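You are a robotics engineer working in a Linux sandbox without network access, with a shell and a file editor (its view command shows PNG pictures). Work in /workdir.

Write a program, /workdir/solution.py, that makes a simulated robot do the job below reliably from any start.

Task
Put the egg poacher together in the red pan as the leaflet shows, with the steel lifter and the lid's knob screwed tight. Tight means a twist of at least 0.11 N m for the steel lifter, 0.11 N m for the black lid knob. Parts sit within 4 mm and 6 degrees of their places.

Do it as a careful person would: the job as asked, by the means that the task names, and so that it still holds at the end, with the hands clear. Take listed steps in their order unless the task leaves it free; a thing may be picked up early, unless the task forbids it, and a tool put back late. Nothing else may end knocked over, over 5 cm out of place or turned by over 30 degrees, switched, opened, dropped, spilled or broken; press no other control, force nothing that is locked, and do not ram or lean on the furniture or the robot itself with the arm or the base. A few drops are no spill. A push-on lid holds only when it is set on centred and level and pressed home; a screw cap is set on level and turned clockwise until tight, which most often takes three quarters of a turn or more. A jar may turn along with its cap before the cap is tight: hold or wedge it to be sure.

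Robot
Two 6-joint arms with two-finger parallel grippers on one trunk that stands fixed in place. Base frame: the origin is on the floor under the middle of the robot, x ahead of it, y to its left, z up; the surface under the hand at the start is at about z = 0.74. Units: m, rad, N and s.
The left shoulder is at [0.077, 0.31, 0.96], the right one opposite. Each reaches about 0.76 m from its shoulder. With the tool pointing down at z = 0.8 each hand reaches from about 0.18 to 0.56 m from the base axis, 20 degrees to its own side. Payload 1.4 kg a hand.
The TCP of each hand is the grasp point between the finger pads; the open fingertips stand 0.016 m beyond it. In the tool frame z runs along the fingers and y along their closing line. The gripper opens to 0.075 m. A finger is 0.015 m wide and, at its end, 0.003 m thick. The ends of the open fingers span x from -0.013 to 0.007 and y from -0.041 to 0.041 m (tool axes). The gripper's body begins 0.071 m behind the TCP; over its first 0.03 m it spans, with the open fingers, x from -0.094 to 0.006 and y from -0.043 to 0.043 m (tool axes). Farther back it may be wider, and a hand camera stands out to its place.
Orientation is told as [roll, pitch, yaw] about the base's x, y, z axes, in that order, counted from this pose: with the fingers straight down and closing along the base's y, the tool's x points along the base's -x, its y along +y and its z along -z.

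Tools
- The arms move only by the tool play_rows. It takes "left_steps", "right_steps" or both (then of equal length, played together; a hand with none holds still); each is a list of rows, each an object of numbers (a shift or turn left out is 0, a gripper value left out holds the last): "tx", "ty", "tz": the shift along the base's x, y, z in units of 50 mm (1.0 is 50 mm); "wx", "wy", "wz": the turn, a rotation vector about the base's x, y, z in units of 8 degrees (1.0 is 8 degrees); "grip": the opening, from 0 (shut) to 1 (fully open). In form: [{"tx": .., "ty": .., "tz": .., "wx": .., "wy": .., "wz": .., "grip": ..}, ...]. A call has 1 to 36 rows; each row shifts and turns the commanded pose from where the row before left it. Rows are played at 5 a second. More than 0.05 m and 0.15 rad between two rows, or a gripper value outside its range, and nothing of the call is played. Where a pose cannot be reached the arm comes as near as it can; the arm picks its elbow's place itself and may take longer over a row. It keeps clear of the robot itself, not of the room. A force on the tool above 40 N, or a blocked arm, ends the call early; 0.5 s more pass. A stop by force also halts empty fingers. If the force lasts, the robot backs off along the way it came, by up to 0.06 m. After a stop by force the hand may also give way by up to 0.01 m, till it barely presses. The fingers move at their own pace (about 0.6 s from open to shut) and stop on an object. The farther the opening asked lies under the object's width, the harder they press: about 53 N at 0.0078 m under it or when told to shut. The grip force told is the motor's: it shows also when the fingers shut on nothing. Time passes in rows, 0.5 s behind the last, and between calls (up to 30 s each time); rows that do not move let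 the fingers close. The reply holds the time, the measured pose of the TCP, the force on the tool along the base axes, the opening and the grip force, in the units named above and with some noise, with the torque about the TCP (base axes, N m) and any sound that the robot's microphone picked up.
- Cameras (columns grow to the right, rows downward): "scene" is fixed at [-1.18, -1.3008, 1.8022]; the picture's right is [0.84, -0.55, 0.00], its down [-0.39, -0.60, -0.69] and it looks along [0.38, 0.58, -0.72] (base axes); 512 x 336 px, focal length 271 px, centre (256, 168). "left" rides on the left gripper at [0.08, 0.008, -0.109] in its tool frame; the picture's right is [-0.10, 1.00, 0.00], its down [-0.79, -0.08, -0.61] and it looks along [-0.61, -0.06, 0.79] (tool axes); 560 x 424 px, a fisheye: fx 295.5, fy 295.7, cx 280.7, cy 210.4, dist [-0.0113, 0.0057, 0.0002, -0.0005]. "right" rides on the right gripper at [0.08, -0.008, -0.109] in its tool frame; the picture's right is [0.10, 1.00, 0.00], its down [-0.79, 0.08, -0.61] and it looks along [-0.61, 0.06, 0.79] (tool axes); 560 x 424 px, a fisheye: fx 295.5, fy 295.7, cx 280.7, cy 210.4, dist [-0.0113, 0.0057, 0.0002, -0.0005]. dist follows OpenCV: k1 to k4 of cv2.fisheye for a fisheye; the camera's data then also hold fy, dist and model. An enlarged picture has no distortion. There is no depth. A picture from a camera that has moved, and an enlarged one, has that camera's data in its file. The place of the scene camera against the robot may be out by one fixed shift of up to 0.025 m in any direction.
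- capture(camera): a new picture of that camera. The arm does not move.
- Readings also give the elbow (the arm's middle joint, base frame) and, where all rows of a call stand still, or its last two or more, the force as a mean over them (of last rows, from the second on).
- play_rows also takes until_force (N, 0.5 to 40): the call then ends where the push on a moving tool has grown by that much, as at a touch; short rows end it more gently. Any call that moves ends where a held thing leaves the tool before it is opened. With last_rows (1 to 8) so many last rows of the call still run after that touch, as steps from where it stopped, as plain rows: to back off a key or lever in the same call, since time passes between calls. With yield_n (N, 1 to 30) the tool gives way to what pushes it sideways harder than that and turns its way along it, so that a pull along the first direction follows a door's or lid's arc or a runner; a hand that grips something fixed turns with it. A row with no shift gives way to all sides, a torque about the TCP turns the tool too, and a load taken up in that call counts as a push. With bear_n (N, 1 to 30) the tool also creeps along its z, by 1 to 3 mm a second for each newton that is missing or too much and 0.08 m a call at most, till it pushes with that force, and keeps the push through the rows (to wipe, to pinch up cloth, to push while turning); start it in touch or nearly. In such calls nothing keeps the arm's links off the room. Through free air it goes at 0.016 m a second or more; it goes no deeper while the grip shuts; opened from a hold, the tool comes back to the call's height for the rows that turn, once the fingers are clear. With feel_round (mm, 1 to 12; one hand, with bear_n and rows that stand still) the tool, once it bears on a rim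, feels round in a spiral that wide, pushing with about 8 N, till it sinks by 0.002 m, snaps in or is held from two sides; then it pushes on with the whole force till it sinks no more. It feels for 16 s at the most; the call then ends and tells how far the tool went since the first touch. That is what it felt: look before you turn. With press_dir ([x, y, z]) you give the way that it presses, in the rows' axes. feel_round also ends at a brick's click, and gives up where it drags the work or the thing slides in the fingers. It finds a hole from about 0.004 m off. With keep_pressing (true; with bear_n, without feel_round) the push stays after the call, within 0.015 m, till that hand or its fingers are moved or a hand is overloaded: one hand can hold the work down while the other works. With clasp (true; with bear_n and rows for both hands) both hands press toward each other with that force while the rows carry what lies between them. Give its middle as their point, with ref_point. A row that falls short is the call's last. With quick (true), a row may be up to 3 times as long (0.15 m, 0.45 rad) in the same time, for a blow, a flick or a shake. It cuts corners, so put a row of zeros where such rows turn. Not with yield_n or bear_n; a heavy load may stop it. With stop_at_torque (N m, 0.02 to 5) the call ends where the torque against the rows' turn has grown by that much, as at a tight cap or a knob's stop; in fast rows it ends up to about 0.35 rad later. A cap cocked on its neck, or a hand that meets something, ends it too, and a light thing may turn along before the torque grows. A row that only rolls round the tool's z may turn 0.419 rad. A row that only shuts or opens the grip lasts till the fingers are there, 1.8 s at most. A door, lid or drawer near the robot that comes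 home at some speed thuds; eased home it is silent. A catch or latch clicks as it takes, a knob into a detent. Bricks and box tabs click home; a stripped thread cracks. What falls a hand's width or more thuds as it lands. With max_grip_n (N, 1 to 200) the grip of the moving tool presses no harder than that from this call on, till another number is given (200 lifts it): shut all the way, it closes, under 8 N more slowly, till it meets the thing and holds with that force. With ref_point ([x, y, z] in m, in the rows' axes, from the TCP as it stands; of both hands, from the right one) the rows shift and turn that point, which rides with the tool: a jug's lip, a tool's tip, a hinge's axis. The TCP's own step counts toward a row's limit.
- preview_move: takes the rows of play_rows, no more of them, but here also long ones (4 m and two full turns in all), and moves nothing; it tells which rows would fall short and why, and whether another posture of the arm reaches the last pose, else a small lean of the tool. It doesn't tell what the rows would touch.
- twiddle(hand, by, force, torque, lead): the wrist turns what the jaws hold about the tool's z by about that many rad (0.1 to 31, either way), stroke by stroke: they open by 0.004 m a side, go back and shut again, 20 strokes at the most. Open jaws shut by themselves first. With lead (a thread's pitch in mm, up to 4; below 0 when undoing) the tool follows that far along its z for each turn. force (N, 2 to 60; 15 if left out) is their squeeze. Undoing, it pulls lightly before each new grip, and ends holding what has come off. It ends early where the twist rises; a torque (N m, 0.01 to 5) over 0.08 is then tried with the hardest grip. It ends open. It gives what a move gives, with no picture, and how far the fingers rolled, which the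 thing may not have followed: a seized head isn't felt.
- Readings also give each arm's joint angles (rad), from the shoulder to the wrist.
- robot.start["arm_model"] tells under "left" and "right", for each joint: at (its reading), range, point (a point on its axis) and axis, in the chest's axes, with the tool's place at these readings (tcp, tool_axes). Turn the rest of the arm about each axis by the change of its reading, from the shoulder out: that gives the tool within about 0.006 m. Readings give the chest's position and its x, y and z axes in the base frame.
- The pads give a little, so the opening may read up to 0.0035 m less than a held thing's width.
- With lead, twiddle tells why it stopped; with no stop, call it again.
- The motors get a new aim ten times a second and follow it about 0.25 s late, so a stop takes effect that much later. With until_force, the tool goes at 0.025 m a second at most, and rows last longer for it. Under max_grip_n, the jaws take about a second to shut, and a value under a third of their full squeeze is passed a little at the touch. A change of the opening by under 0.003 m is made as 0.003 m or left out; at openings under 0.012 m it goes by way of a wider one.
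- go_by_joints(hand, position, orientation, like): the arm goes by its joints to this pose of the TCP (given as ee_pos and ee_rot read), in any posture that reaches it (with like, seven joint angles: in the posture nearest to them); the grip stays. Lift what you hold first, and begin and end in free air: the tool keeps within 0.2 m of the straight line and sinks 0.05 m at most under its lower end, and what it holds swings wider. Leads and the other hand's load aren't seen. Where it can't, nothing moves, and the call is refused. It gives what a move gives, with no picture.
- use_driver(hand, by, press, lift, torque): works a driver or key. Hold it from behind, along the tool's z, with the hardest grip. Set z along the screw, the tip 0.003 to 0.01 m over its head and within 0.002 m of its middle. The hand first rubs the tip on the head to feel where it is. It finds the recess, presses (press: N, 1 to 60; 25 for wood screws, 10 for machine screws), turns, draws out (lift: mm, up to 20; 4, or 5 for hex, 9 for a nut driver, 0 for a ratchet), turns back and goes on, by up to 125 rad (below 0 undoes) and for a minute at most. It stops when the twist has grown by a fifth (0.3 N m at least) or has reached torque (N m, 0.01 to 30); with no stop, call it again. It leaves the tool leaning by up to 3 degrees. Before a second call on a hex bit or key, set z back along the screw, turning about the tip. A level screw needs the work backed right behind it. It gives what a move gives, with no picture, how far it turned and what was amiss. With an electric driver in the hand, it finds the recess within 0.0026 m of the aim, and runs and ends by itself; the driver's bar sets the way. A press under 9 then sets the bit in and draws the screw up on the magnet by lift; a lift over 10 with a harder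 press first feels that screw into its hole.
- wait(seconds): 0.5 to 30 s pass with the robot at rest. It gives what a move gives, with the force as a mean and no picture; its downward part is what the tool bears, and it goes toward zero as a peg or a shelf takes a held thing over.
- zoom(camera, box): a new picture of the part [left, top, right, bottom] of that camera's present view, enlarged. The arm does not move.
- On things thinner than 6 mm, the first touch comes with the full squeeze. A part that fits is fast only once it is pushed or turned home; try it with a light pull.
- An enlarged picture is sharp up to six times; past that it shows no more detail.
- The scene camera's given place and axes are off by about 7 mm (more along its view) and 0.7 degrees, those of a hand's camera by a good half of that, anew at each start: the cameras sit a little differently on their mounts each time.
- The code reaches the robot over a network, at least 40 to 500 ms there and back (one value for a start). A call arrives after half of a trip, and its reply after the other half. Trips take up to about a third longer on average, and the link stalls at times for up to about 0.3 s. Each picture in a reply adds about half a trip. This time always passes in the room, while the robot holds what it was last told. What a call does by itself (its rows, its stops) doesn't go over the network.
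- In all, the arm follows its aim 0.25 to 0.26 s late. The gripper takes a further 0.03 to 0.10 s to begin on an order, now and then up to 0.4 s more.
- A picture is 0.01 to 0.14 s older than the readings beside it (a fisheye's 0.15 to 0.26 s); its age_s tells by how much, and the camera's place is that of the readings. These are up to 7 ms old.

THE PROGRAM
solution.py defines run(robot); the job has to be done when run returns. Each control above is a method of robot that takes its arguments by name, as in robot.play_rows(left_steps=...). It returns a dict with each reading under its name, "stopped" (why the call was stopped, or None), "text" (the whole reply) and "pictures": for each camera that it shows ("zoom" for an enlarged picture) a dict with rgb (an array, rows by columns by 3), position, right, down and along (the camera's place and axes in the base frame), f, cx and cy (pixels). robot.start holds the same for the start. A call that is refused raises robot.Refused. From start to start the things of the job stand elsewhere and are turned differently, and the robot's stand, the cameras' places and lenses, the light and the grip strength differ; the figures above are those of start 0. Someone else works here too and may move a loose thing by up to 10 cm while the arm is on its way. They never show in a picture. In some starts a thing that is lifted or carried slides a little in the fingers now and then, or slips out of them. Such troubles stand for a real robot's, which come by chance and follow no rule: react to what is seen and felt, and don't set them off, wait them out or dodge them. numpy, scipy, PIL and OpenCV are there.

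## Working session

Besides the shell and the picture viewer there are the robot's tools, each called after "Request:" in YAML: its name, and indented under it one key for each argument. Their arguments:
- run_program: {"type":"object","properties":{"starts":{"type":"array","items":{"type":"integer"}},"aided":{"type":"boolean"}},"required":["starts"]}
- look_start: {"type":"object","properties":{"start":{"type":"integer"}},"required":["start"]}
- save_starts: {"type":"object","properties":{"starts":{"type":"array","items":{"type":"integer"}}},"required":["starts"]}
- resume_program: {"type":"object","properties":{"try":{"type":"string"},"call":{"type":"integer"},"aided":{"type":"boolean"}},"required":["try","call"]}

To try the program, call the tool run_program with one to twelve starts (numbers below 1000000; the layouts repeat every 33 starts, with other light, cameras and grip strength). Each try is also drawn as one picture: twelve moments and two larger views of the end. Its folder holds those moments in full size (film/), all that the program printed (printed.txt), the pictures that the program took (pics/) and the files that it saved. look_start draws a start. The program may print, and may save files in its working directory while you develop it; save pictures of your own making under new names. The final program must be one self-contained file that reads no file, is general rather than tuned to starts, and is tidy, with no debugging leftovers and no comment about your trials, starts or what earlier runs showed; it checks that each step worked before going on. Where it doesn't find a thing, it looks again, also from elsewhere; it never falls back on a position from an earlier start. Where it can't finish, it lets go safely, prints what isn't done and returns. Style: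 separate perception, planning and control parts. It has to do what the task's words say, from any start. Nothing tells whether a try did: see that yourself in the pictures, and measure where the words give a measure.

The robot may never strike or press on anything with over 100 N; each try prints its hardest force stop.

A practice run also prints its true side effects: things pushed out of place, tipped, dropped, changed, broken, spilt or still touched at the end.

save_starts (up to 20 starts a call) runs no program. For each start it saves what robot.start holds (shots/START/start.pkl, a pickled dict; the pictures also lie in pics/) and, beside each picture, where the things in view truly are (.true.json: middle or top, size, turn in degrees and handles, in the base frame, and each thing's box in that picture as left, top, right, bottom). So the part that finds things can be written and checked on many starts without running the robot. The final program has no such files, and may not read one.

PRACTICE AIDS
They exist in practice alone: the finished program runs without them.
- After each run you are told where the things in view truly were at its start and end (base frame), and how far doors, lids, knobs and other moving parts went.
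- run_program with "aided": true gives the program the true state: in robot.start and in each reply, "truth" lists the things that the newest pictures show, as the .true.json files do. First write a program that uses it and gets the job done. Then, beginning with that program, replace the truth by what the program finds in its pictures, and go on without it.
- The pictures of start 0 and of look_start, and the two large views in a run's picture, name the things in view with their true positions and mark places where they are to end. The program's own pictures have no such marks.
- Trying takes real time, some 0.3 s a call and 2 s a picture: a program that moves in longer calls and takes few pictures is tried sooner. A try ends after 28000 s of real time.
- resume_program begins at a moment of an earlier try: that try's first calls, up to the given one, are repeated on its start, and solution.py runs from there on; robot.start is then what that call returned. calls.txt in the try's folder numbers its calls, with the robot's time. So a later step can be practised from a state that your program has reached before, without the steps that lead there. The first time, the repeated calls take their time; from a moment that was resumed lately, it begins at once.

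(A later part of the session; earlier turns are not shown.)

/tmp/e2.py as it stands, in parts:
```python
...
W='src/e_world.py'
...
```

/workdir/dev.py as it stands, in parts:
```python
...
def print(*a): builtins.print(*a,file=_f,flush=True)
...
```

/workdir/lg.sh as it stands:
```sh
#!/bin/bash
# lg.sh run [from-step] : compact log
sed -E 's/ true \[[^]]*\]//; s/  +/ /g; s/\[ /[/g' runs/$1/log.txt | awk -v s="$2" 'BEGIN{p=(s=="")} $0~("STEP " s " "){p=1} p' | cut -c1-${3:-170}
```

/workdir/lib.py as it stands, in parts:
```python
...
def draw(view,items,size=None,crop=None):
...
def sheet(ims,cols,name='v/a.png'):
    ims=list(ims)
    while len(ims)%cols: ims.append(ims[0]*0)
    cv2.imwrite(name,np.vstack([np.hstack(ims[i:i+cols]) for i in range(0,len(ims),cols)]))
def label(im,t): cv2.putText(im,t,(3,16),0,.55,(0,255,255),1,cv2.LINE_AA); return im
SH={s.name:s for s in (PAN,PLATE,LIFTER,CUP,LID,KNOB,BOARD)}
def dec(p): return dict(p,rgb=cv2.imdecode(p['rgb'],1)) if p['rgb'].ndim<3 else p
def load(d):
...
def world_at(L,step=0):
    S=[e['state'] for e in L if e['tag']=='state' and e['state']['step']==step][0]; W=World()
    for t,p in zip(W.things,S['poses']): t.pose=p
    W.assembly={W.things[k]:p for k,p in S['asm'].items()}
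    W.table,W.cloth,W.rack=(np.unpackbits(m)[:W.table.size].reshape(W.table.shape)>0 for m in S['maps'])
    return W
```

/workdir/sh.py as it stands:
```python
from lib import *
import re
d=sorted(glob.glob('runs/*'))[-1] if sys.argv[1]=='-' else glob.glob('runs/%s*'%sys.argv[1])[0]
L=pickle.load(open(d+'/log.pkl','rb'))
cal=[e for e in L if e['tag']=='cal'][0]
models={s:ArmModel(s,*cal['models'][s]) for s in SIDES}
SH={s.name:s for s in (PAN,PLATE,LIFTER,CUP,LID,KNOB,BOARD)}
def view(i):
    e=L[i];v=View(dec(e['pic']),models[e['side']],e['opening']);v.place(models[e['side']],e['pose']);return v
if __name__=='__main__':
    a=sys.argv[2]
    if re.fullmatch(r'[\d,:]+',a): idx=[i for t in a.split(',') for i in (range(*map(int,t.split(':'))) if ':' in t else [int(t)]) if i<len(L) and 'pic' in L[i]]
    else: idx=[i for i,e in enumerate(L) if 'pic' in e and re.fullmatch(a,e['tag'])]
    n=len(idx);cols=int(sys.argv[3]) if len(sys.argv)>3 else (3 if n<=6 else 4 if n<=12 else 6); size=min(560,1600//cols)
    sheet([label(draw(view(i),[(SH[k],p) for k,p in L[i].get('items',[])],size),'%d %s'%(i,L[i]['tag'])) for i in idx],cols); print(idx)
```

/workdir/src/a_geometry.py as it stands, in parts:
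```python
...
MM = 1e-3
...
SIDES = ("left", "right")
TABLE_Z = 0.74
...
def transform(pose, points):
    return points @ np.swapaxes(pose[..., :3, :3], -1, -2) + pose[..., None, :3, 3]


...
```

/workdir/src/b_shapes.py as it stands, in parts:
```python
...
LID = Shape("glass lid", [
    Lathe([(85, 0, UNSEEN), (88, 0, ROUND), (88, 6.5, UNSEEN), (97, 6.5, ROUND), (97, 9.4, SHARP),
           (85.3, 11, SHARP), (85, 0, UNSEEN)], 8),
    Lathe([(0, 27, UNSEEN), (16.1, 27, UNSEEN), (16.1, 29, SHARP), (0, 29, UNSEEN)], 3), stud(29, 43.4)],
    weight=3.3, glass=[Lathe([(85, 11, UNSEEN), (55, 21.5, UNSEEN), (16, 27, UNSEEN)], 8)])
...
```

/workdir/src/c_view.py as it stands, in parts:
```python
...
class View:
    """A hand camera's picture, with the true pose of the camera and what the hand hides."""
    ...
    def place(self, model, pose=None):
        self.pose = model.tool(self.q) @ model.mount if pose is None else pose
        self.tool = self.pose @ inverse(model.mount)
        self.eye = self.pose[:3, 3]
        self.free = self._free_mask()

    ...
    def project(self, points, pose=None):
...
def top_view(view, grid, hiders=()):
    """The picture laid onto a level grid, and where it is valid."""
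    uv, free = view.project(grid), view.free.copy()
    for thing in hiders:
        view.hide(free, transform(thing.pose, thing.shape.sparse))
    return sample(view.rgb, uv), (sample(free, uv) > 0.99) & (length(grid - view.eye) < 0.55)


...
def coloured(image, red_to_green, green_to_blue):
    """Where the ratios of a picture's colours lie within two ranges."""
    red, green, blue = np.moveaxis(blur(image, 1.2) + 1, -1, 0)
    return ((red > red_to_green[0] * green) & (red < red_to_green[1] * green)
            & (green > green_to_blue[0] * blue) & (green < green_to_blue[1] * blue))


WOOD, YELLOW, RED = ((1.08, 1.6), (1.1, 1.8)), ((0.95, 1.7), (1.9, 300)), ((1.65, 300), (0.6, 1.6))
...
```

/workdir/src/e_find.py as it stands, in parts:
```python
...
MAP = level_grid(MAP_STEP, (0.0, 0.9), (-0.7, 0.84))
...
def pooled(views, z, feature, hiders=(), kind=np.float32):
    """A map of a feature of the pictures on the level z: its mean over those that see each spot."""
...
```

View /workdir/v/a.png

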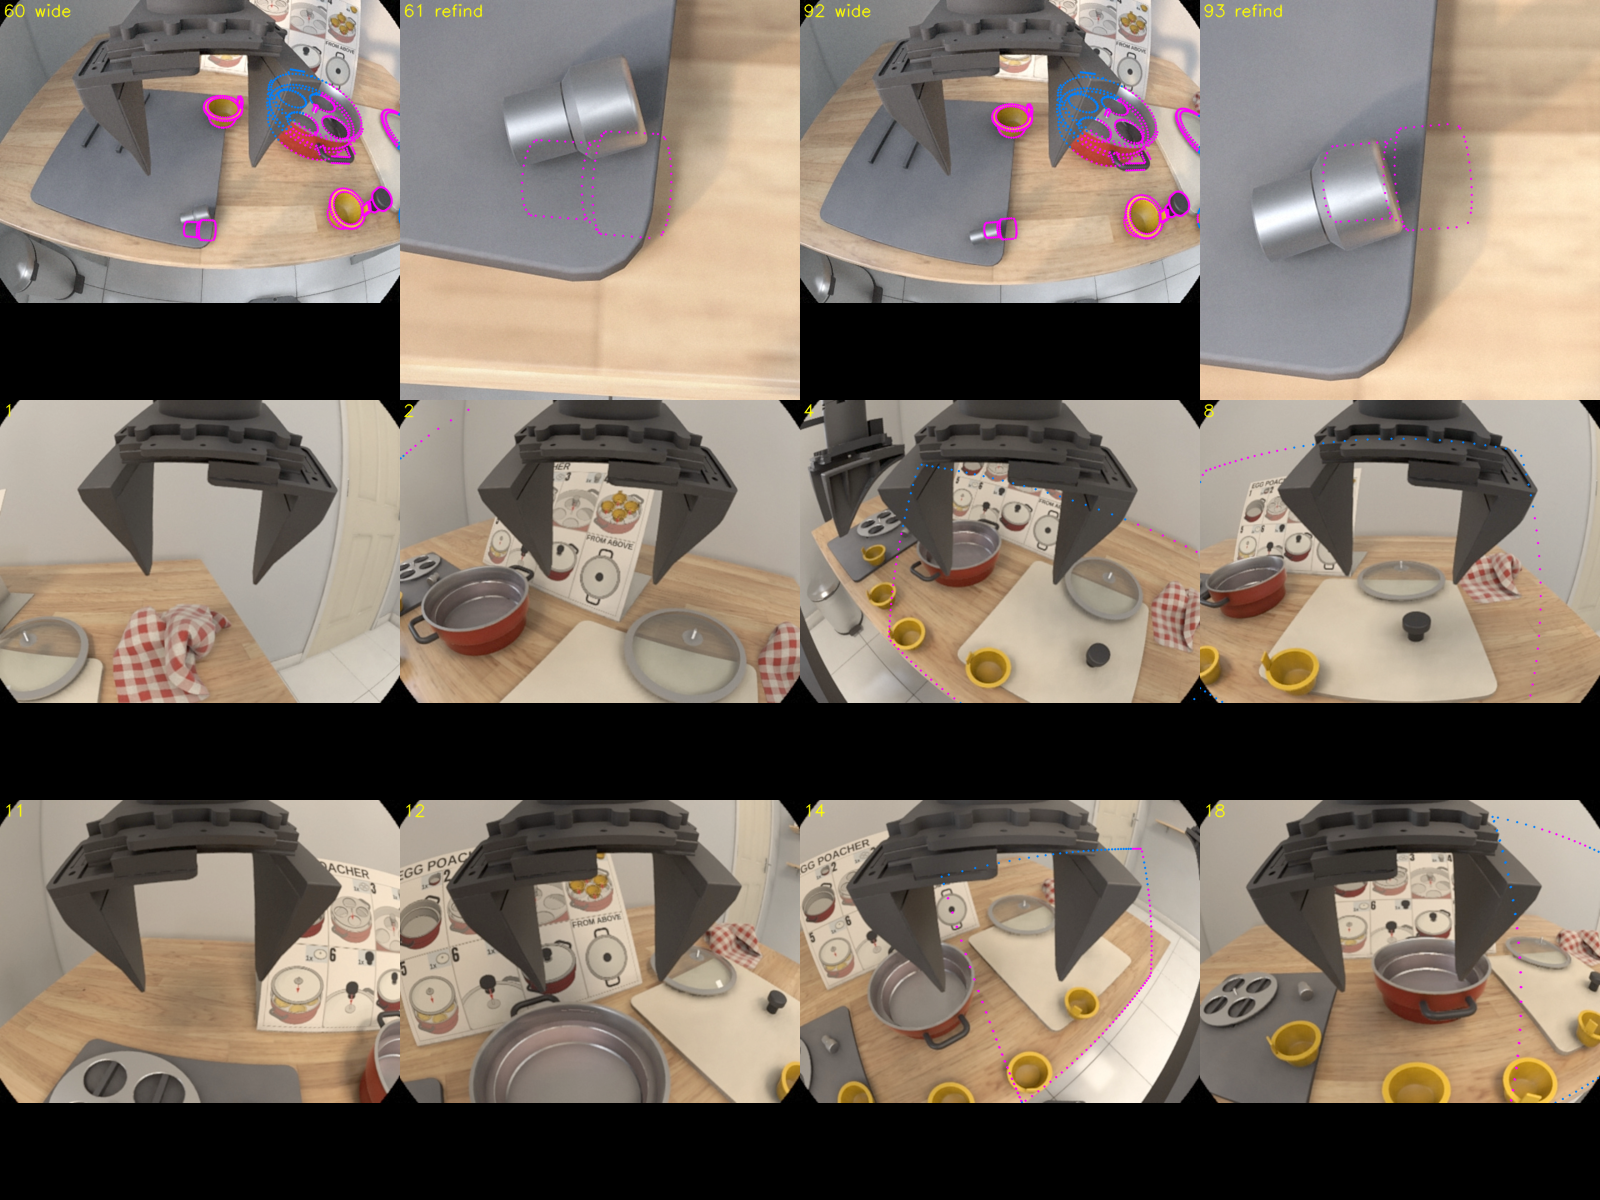

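```bash
cd /workdir; ./lg.sh 028_start9 4 | grep -v "stroke\|approached\|watch\|plate" | awk '/STEP 7/{exit} 1' | grep -n -B14 -A3 "y-160\|y-161\|y-159" | head -40; python3 sh.py 028_start10 61,66,127,128 4; cat > t24.py <<'EOF'
from lib import *
ims=[]
for d in sorted(glob.glob('runs/028*'))+sorted(glob.glob('runs/027*'))[:1]:
    try: V,models,L=load(d)
    except Exception as e: continue
    out=[]
    for s in SIDES:
        vs=[v for v in V if v.side==s]
        f=np.mean([v.rgb[v.project(transform(v.tool,np.array([[-20,45,-25.]])*MM))[0].astype(int)[1]-4:,:][:8,v.project(transform(v.tool,np.array([[-20,45,-25.]])*MM))[0].astype(int)[0]-4:][:,:8].mean((0,1)) for v in vs],0)
        m=np.median(np.vstack([top_view(v,MAP[::3,::3]+TABLE_Z*Z)[0][top_view(v,MAP[::3,::3]+TABLE_Z*Z)[1]&coloured(top_view(v,MAP[::3,::3]+TABLE_Z*Z)[0],(1.1,1.7),(1.2,2))] for v in vs]),0)
        out+=[f.round(0),np.round([f[0]/f[1],f[1]/f[2]],2),np.round([m[0]/m[1],m[1]/m[2]],2)]
    print(d[5:],*out)
    if d.endswith('11'):
        a=pooled(V,TABLE_Z,lambda im,_:coloured(im,*WOOD)); W=world_at(L,0)
        rgb=np.dstack([pooled(V,TABLE_Z,lambda im,_:im[...,k]) for k in (2,1,0)])
        im=np.hstack([rgb[::-1,::-1],np.dstack([a*255,a*255,W.table*255])[::-1,::-1]]).astype(np.uint8)
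        b=cv2.imread('v/a.png'); cv2.imwrite('v/a.png',np.vstack([b,cv2.copyMakeBorder(im,0,0,0,1600-im.shape[1],0)]))
EOF
python3 t24.py
```

```text
16- #87 refind cup s0.86 [0.28, -0.241, 0.772] y-0 t0 y0 t0 err [-1. -1. -0.8]
17- #88 fit cup s0.85 moved [0.3 1.3 -0.3 -0. 0.1 0. ] y-0.3 t0.1 y0 t0 err [-0.7 0.3 -1.1]
18- #89 held cup s0.85 moved [0.8 -0.9 0.4 -0.3 -0.2 0.1] y-0.2 t0.5 y1 t0 err [-0.9 -0.2 -0.9]
19- picked right grip0 pitch 20 w 0.0154 F [0.3 -0.3 -0.7] q [0.25 -0.04 2.49 0.35 0.07 0.23]
20- placing stop [0.27, -0.054, 0.74] tilt 0 q [0.88 0.42 2.1 0.54 -0.38 -1.35]
21- #90 held cup s0.87 moved [-0. 0.2 -0.3 0.1 -0.2 0.2] y128.3 t0.1 y129 t0 err [-2.9 1.5 -0.8]
22- down -1.1 [-0.7 -1.1 -0.7 -0.2 0.1 -0.2] F [-0.5 -0.2 -0.5]
23-[540 1291s] PICK cup [0.27, -0.054, 0.763] y128 t0 cost 4.0
24- #91 fit cup s0.81 moved [-0. 0. 0. 0. 0. -0.] y128.4 t0.4 y129 t0 err [-1.4 -1.9 -0. ]
25- #93 refind cup s0.81 [0.271, -0.059, 0.763] y128 t0 y129 t0 err [-1.4 -1.9 -0. ]
26- #94 fit cup s0.82 moved [0.4 0.1 -0.1 0.1 -0.1 -0. ] y128.4 t0.3 y129 t0 err [-1. -1.8 -0.1]
27- #95 held cup s0.81 LOOSE 0.72 moved [-0.1 -0.4 0.3 0.9 -0.6 113.8] y-117.8 t0.4 y128 t0 err [-0.8 -1.8 0.5]
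28- picked left grip0 pitch 0 w 0.0151 F [0.2 -0.6 0.2] q [-1.02 0.75 1.45 0.95 0.05 -0.1 ]
29- placing goal [0.469, 0.006, 0.755] tilt 0 q [-0.58 1.15 0.75 1.23 0.04 -0.93]
30: #96 held cup s0.88 moved [-0.3 0.4 0.1 -0.1 -0.1 -0. ] y-45.5 t0.2 y-159 t0 err [-0.6 -0.1 0.7]
31- down 0.0 [-0.2 0.2 0.1 0.2 0.2 -0.3] F [-1.5 0. -0.9]
32: #99 fit cup s0.88 moved [-0.4 -0.3 0.6 -0. 0.1 -0. ] y-45.5 t0.1 y-160 t0 err [-1.2 -1.7 0.5]
33- MISFIT cup [0.4 0.4 0.4 -0. 0.1 -0.1]
34-[597 1428s] STEP 6 put in cup 3 cpu 286
35-[597 1428s] PICK cup [0.208, -0.14, 0.762] y-100 t1 cost 25.9
[61, 66, 127, 128]
028_start1 [48. 42. 39.] [1.14 1.08] [1.31 1.33] [45. 44. 42.] [1.02 1.05] [1.21 1.31]
028_start10 [45. 40. 37.] [1.14 1.09] [1.3  1.34] [48. 44. 42.] [1.09 1.05] [1.27 1.32]
028_start11 [48. 41. 34.] [1.17 1.2 ] [1.32 1.47] [44. 40. 36.] [1.11 1.11] [1.29 1.4 ]
028_start12 [35. 34. 32.] [1.02 1.05] [1.2 1.3] [49. 45. 42.] [1.08 1.09] [1.26 1.37]
028_start2 [33. 33. 33.] [1.   1.01] [1.19 1.25] [38. 36. 34.] [1.08 1.04] [1.27 1.32]
028_start3 [42. 38. 35.] [1.12 1.09] [1.3  1.37] [39. 36. 34.] [1.08 1.07] [1.27 1.35]
028_start4 [45. 43. 42.] [1.05 1.03] [1.22 1.3 ] [44. 40. 39.] [1.11 1.04] [1.29 1.31]
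028_start5 [35. 32. 30.] [1.08 1.07] [1.26 1.34] [32. 28. 25.] [1.14 1.12] [1.32 1.39]
028_start6 [37. 33. 32.] [1.1  1.05] [1.29 1.33] [33. 32. 31.] [1.05 1.03] [1.25 1.3 ]
028_start7 [52. 47. 44.] [1.11 1.07] [1.24 1.32] [41. 38. 36.] [1.08 1.04] [1.25 1.31]
028_start9 [43. 37. 34.] [1.16 1.11] [1.28 1.31] [45. 41. 38.] [1.1  1.08] [1.25 1.31]
027_start0 [43. 43. 43.] [1.01 0.99] [1.2  1.25] [34. 37. 37.] [0.94 0.98] [1.15 1.24]
```

View /workdir/v/a.png

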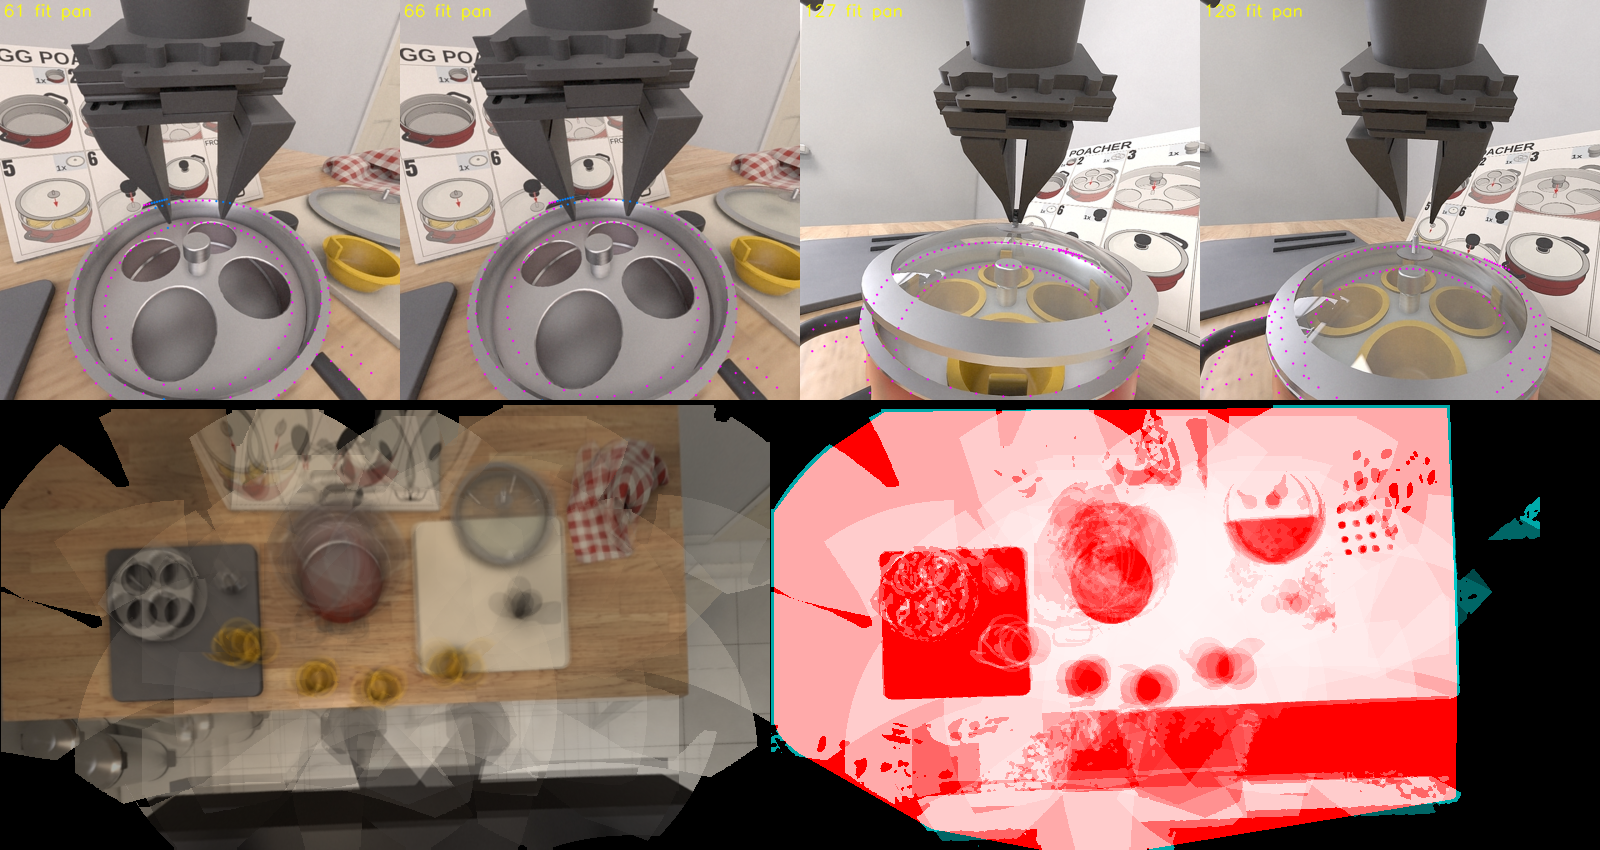

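```bash
cd /workdir; ./lg.sh 028_start2 | grep -v "stroke\|watch" | grep -B9 -A16 "fingers missed" | grep -v refit; echo; ./lg.sh 028_start12 | grep -v "stroke\|watch" | grep -B6 -A26 "where it was seen" | grep -v refit; echo; ./lg.sh 028_start1 | grep -v "stroke\|watch" | grep -B4 -A14 "STOPPED"| grep -v refit; grep -h LOOSE runs/028*/log.txt | sed -E 's/ true \[[^]]*\]//; s/  +/ /g; s/\[ /[/g'
```

```text
 #118 fit cup plate s0.88 moved [0.4 0.6 0.5 -0.1 0.3 0.2] y7.1 t0.3 y-86 t0 err [-0.2 15.2 3.2]
 #119 fit cup s0.85 moved [-0.5 0.4 0.4 -0.2 0.1 -0.4] y-38.6 t0.2 y-40 t0 err [1.3 16. 2.6]
 MISFIT cup [-1. -0.4 -0. -0.2 0.1 -0.6]
[744 1953s] STEP 7 put in cup 4 cpu 333
[744 1953s] PICK cup [0.451, 0.177, 0.773] y113 t1 cost 19.1
 #121 fit cup s0.81 moved [0. 0. 0. 0. -0. 0.] y114.7 t0.3 y112 t0 err [-3.4 13.7 0.4]
 #123 refind cup s0.81 [0.452, 0.177, 0.773] y115 t0 y112 t0 err [-3.4 13.7 0.4]
 #124 fit cup s0.80 moved [-0.1 -2. -0.1 -0.1 -0.1 -0.8] y113.9 t0.4 y112 t0 err [-3.5 11.7 0.3]
 approached [-0. 0.3 -0. 0. -0. -0. ] F [0.1 -0.6 0.1]
the fingers missed the cup; looking again
 search cup s0.88 [0.482, 0.251, 0.77] y115 t1
[804 2124s] PICK cup [0.482, 0.251, 0.77] y115 t1 cost 21.7
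 #147 fit cup s0.92 moved [0. 0. 0. 0. -0. 0.] y114.9 t0.6 y114 t0 err [-8.2 15.2 -0.1]
 #149 refind cup s0.92 [0.479, 0.25, 0.773] y115 t1 y114 t0 err [-8.2 15.2 -0.1]
 #150 fit cup s0.89 moved [-0.2 0.1 -0.6 0.3 0.3 0.5] y115.4 t0.7 y114 t0 err [-8.3 15.2 -0.8]
 approached [-0.1 -0. -0. 0. -0.3 -0.2] F [0.9 -0.2 1.1]
 #151 held cup s0.91 moved [-1. 0.7 0.4 0.2 0.2 0.8] y116.2 t0.8 y116 t0 err [-7.7 16.6 -0.1]
 picked left grip0 pitch -10 w 0.0155 F [0. -0.2 -1.4] q [0.08 0.52 1.81 0.71 0.18 -1.94]
 placing stop [0.35, 0.066, 0.74] tilt 0 q [-0.86 0.92 1.3 1.04 -0.07 0.58]
 #152 held cup s0.91 moved [-1.4 0.4 -0. 0.5 -0.2 0.4] y-82.0 t0.3 y-83 t1 err [-3.2 8.4 0.1]
 approached [0.1 0.2 -0.7 0.1 0.2 -0.1] F [0.4 0.9 -0.1]
 down 0.4 [0.4 0.3 0.7 -0.1 0.1 -0.1] F [-0.6 -0.3 0.5]

 placing stop [0.53, -0.246, 0.75] tilt 0 q [0.1 0.59 2.02 -0.21 0. 0.04]
 #108 held cup s0.64 LOOSE 0.24 moved [-5.9 0.2 0.4 -1.9 14. -19.2] y3.9 t11.8 y23 t11 err [-5.4 3.7 -1.6]
 approached [3.1 2.2 7.1 0.3 -1.1 0.2] F [-0.5 1.2 6. ]
 down 3.5 [5.4 3.4 3.9 0.2 -1.5 0.8] F [-0.2 1.5 5.3]
[617 1530s] PICK cup [0.53, -0.246, 0.773] y23 t0 cost 10.5
 #110 refind cup s0.45 [0.53, -0.246, 0.773] y23 t0 y31 t24 err [0. -3. -17.2]
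the cup isn't where it was seen; looking again
 search glass lid s0.55 [0.508, -0.306, 0.777] y-0 t2
 search cup s0.60 [0.543, -0.242, 0.774] y121 t73
 #133 fit glass lid s0.77 moved [0. -0. -0. -0. -0. 0.] y-0.0 t0.1 y-90 t0 err [-6.7 5.5 0.2]
 #135 refind glass lid s0.77 [0.514, -0.315, 0.773] y-0 t0 y-90 t0 err [-6.7 5.5 0.2]
 #137 refind cup s0.37 [0.543, -0.242, 0.774] y121 t73 y31 t24 err [13.2 1.4 -16. ]
 #139 refind cup s0.45 [0.531, -0.242, 0.777] y-120 t14 y31 t24 err [0.8 1.4 -12.6]
the cup isn't to be seen; looking again
 search glass lid s0.73 [0.514, -0.315, 0.771] y-0 t1
 search cup s0.66 [0.526, -0.238, 0.785] y33 t23
 #162 fit glass lid s0.77 moved [-0. 0. 0. -0. -0. 0.] y-0.0 t0.1 y-90 t0 err [-6.6 5.5 0.4]
 #164 refind glass lid s0.77 [0.514, -0.315, 0.773] y-0 t0 y-90 t0 err [-6.6 5.5 0.4]
 #165 fit cup s0.79 moved [0. 0. -0. -0. -0. -0.] y32.0 t23.8 y31 t24 err [-7.3 6.5 0.2]
 #167 refind cup s0.79 [0.523, -0.237, 0.79] y32 t24 y31 t24 err [-7.3 6.5 0.2]
[727 1845s] PICK cup [0.523, -0.237, 0.79] y32 t24 cost 15.2
 #168 fit cup s0.83 moved [-0. -0. 0. -0. -0. -0.] y32.0 t24.0 y31 t24 err [-8. 6.1 -0. ]
 #170 refind cup s0.83 [0.522, -0.237, 0.79] y32 t24 y31 t24 err [-8. 6.1 -0. ]
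 #171 fit cup s0.83 moved [0.2 -0.4 -0.5 0. 0.1 0.1] y32.1 t23.9 y31 t24 err [-7.8 5.7 -0.6]
 approached [-0. -0.4 -1. -0.1 0.1 -0.2] F [-0.2 0.7 0.7]
 #172 held cup s0.77 moved [0.4 -1.1 0.4 -0.6 -0.2 0.2] y32.2 t24.7 y34 t25 err [-8. 6.2 0.8]
 picked right grip0 pitch 45 w 0.0152 F [-0.4 -0.6 0.1] q [0.22 0.59 1.71 0.26 0.01 -0.51]

 approached [-0. 0.5 0.7 0.1 -0.1 -0. ] F [-0.1 0.4 0.9]
 #30 held cup plate s0.78 moved [0.8 0.7 0.2 0.1 0.6 -0.2] y6.2 t0.7 y-85 t1 err [-17. 8.5 0.5]
 picked left grip0 pitch 21 w 0.0044 F [0.9 0. -1. ] q [0.26 0.69 1.58 0.5 0.1 0.45]
 placing goal [0.525, 0.098, 0.779] tilt 0 q [-0.46 0.88 1.27 0.58 -0.1 -0.15]
[66 156s] STOPPED stopped in row 5 (left hand): the held thing left the tool; the commanded pose is now the measured one
stopped in row 5 (left hand): the held thing left the tool; the commanded pose is now the measured one; looking again
 search cup plate s0.95 [0.497, 0.425, 0.766] y6 t0
 search glass lid s0.74 [0.537, -0.23, 0.771] y-0 t1
 search steel lifter s0.69 [0.372, 0.091, 0.749] y-158 t93
 #53 fit glass lid s0.74 moved [0. -0. -0. -0. -0. 0.] y-0.0 t0.2 y-87 t0 err [-0.6 11.6 0.4]
 #55 refind glass lid s0.74 [0.536, -0.228, 0.773] y-0 t0 y-87 t0 err [-0.6 11.6 0.4]
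 #128 fit pan s0.55 LOOSE 0.37 moved [2.2 0.9 -2.4 -0.4 -1.1 -17.1] y-12.1 t1.2 y-90 t0 err [0.1 -5.5 -0.8]
 #108 held cup s0.64 LOOSE 0.24 moved [-5.9 0.2 0.4 -1.9 14. -19.2] y3.9 t11.8 y23 t11 err [-5.4 3.7 -1.6]
 #66 fit cup plate s0.68 LOOSE 0.43 moved [4.3 4.2 0.7 0.1 -1. -8.2] y-3.4 t1.0 y-96 t0 err [1.1 16.3 2.9]
 #38 held steel lifter s0.86 LOOSE 0.68 moved [0. -8.6 -4.7 -16.2 -0.7 -0.2] y-95.1 t16.1 y77 t1 err [12.5 -10.4 -5.9]
 #104 held cup s0.76 LOOSE 0.66 moved [4.4 0.9 -0.2 0.2 -0.2 -2.6] y-47.3 t0.0 y-47 t1 err [0.1 0.8 -0.9]
 #110 held cup s0.88 LOOSE 0.47 moved [2. 3.6 -2.9 4. -3.9 1.1] y48.5 t5.9 y47 t6 err [-1.3 2.2 0.1]
 #95 held cup s0.81 LOOSE 0.72 moved [-0.1 -0.4 0.3 0.9 -0.6 113.8] y-117.8 t0.4 y128 t0 err [-0.8 -1.8 0.5]
```

```bash
cd /workdir; ./lg.sh 028_start12 | head -24; grep -h "search glass lid\|search steel\|search lid knob" runs/028*/log.txt | awk '{print $2,$3,$4}' | sort | tr '\n' ';'; python3 - <<'EOF'
from lib import *
V,models,L=load('runs/028_start12'); W=world_at(L,0)
P=[e for e in L if e['tag']=='state'][-1]
ims=[label(draw(V[i],[(LID,W.lid.pose)] if W.lid.pose is not None else [],400),str(i)) for i in (0,1,2,8)]
for i in (107,108,109,110):
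    e=L[i];v=View(dec(e['pic']),models[e['side']],e['opening']);v.place(models[e['side']],e['pose']); ims.append(label(draw(v,[(SH[k],p) for k,p in e['items']],400),str(i)))
sheet(ims,4)
EOF
```

```text
 search pan s0.97 [0.523, 0.046, 0.775] y1 t0
 search leaflet s0.88 [0.757, 0.059, 0.871] y-2 t2
 search board s1.00 [0.468, 0.343, 0.745] y-0 t0
 search board s0.91 [0.481, -0.251, 0.744] y1 t0
 search cup plate s1.08 [0.518, 0.391, 0.767] y-0 t0
 search glass lid s0.56 [0.533, -0.288, 0.762] y0 t1
 search cup s0.97 [0.548, -0.11, 0.774] y113 t1
 search cup s1.02 [0.353, 0.227, 0.774] y-91 t1
 search cup s1.03 [0.328, 0.049, 0.763] y46 t0
 search cup s0.97 [0.37, -0.326, 0.773] y89 t1
 search lid knob s1.04 [0.307, -0.119, 0.757] y0 t0
 search steel lifter s0.78 [0.481, 0.224, 0.762] y90 t92
 #23 refind glass lid s0.31 [0.533, -0.288, 0.762] y0 t1 y-90 t0 err [-2.5 13.3 -11.3]
[45 74s] STEP 0 put the cup plate into the pan cpu 81
[45 74s] PICK cup plate [0.518, 0.391, 0.767] y-0 t0 cost 0.9
 #25 fit cup plate s0.85 moved [-0. 0. 0. -0. -0. 0.] y-0.5 t0.3 y-91 t0 err [-13.4 6.9 1.9]
 #27 refind cup plate s0.85 [0.518, 0.391, 0.769] y-1 t0 y-91 t0 err [-13.4 6.9 1.9]
 #28 fit cup plate s0.80 moved [0.1 0.4 -0.5 0. -0.2 0. ] y-0.5 t0.5 y-91 t0 err [-13.4 7.2 1.4]
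 approached [0.2 -0.1 0.7 -0.2 0.1 -0.1] F [0.8 0.2 0.7]
 #29 held cup plate s0.74 moved [-0. 0.5 -0.2 -0. 0.5 -0. ] y-0.5 t0.4 y-91 t0 err [-12.8 7.8 1.9]
 picked left grip0 pitch 25 w 0.0042 F [-0.7 0.2 -1.4] q [0.21 0.64 1.67 0.33 0.13 0.25]
 placing goal [0.523, 0.046, 0.781] tilt 0 q [-0.53 0.91 1.22 0.55 -0.18 -0.46]
 watch cup 0.87
 #30 held cup plate s0.76 moved [-0.2 0.1 0.1 -0.1 -0.5 0.3] y0.9 t0.6 y-90 t0 err [-10.9 7.4 2.1]
glass lid s0.55;glass lid s0.56;glass lid s0.73;glass lid s0.74;glass lid s0.78;glass lid s0.79;glass lid s0.86;glass lid s0.86;glass lid s0.89;glass lid s0.90;glass lid s0.90;glass lid s0.94;glass lid s0.94;glass lid s0.95;glass lid s0.95;lid knob s0.67;lid knob s0.67;lid knob s0.93;lid knob s0.99;lid knob s1.03;lid knob s1.03;lid knob s1.03;lid knob s1.04;lid knob s1.05;lid knob s1.06;lid knob s1.09;lid knob s1.12;steel lifter s0.60;steel lifter s0.60;steel lifter s0.63;steel lifter s0.63;steel lifter s0.69;steel lifter s0.73;steel lifter s0.75;steel lifter s0.76;steel lifter s0.76;steel lifter s0.78;steel lifter s0.79;steel lifter s0.81;steel lifter s0.81;steel lifter s0.84;steel lifter s0.85;
```

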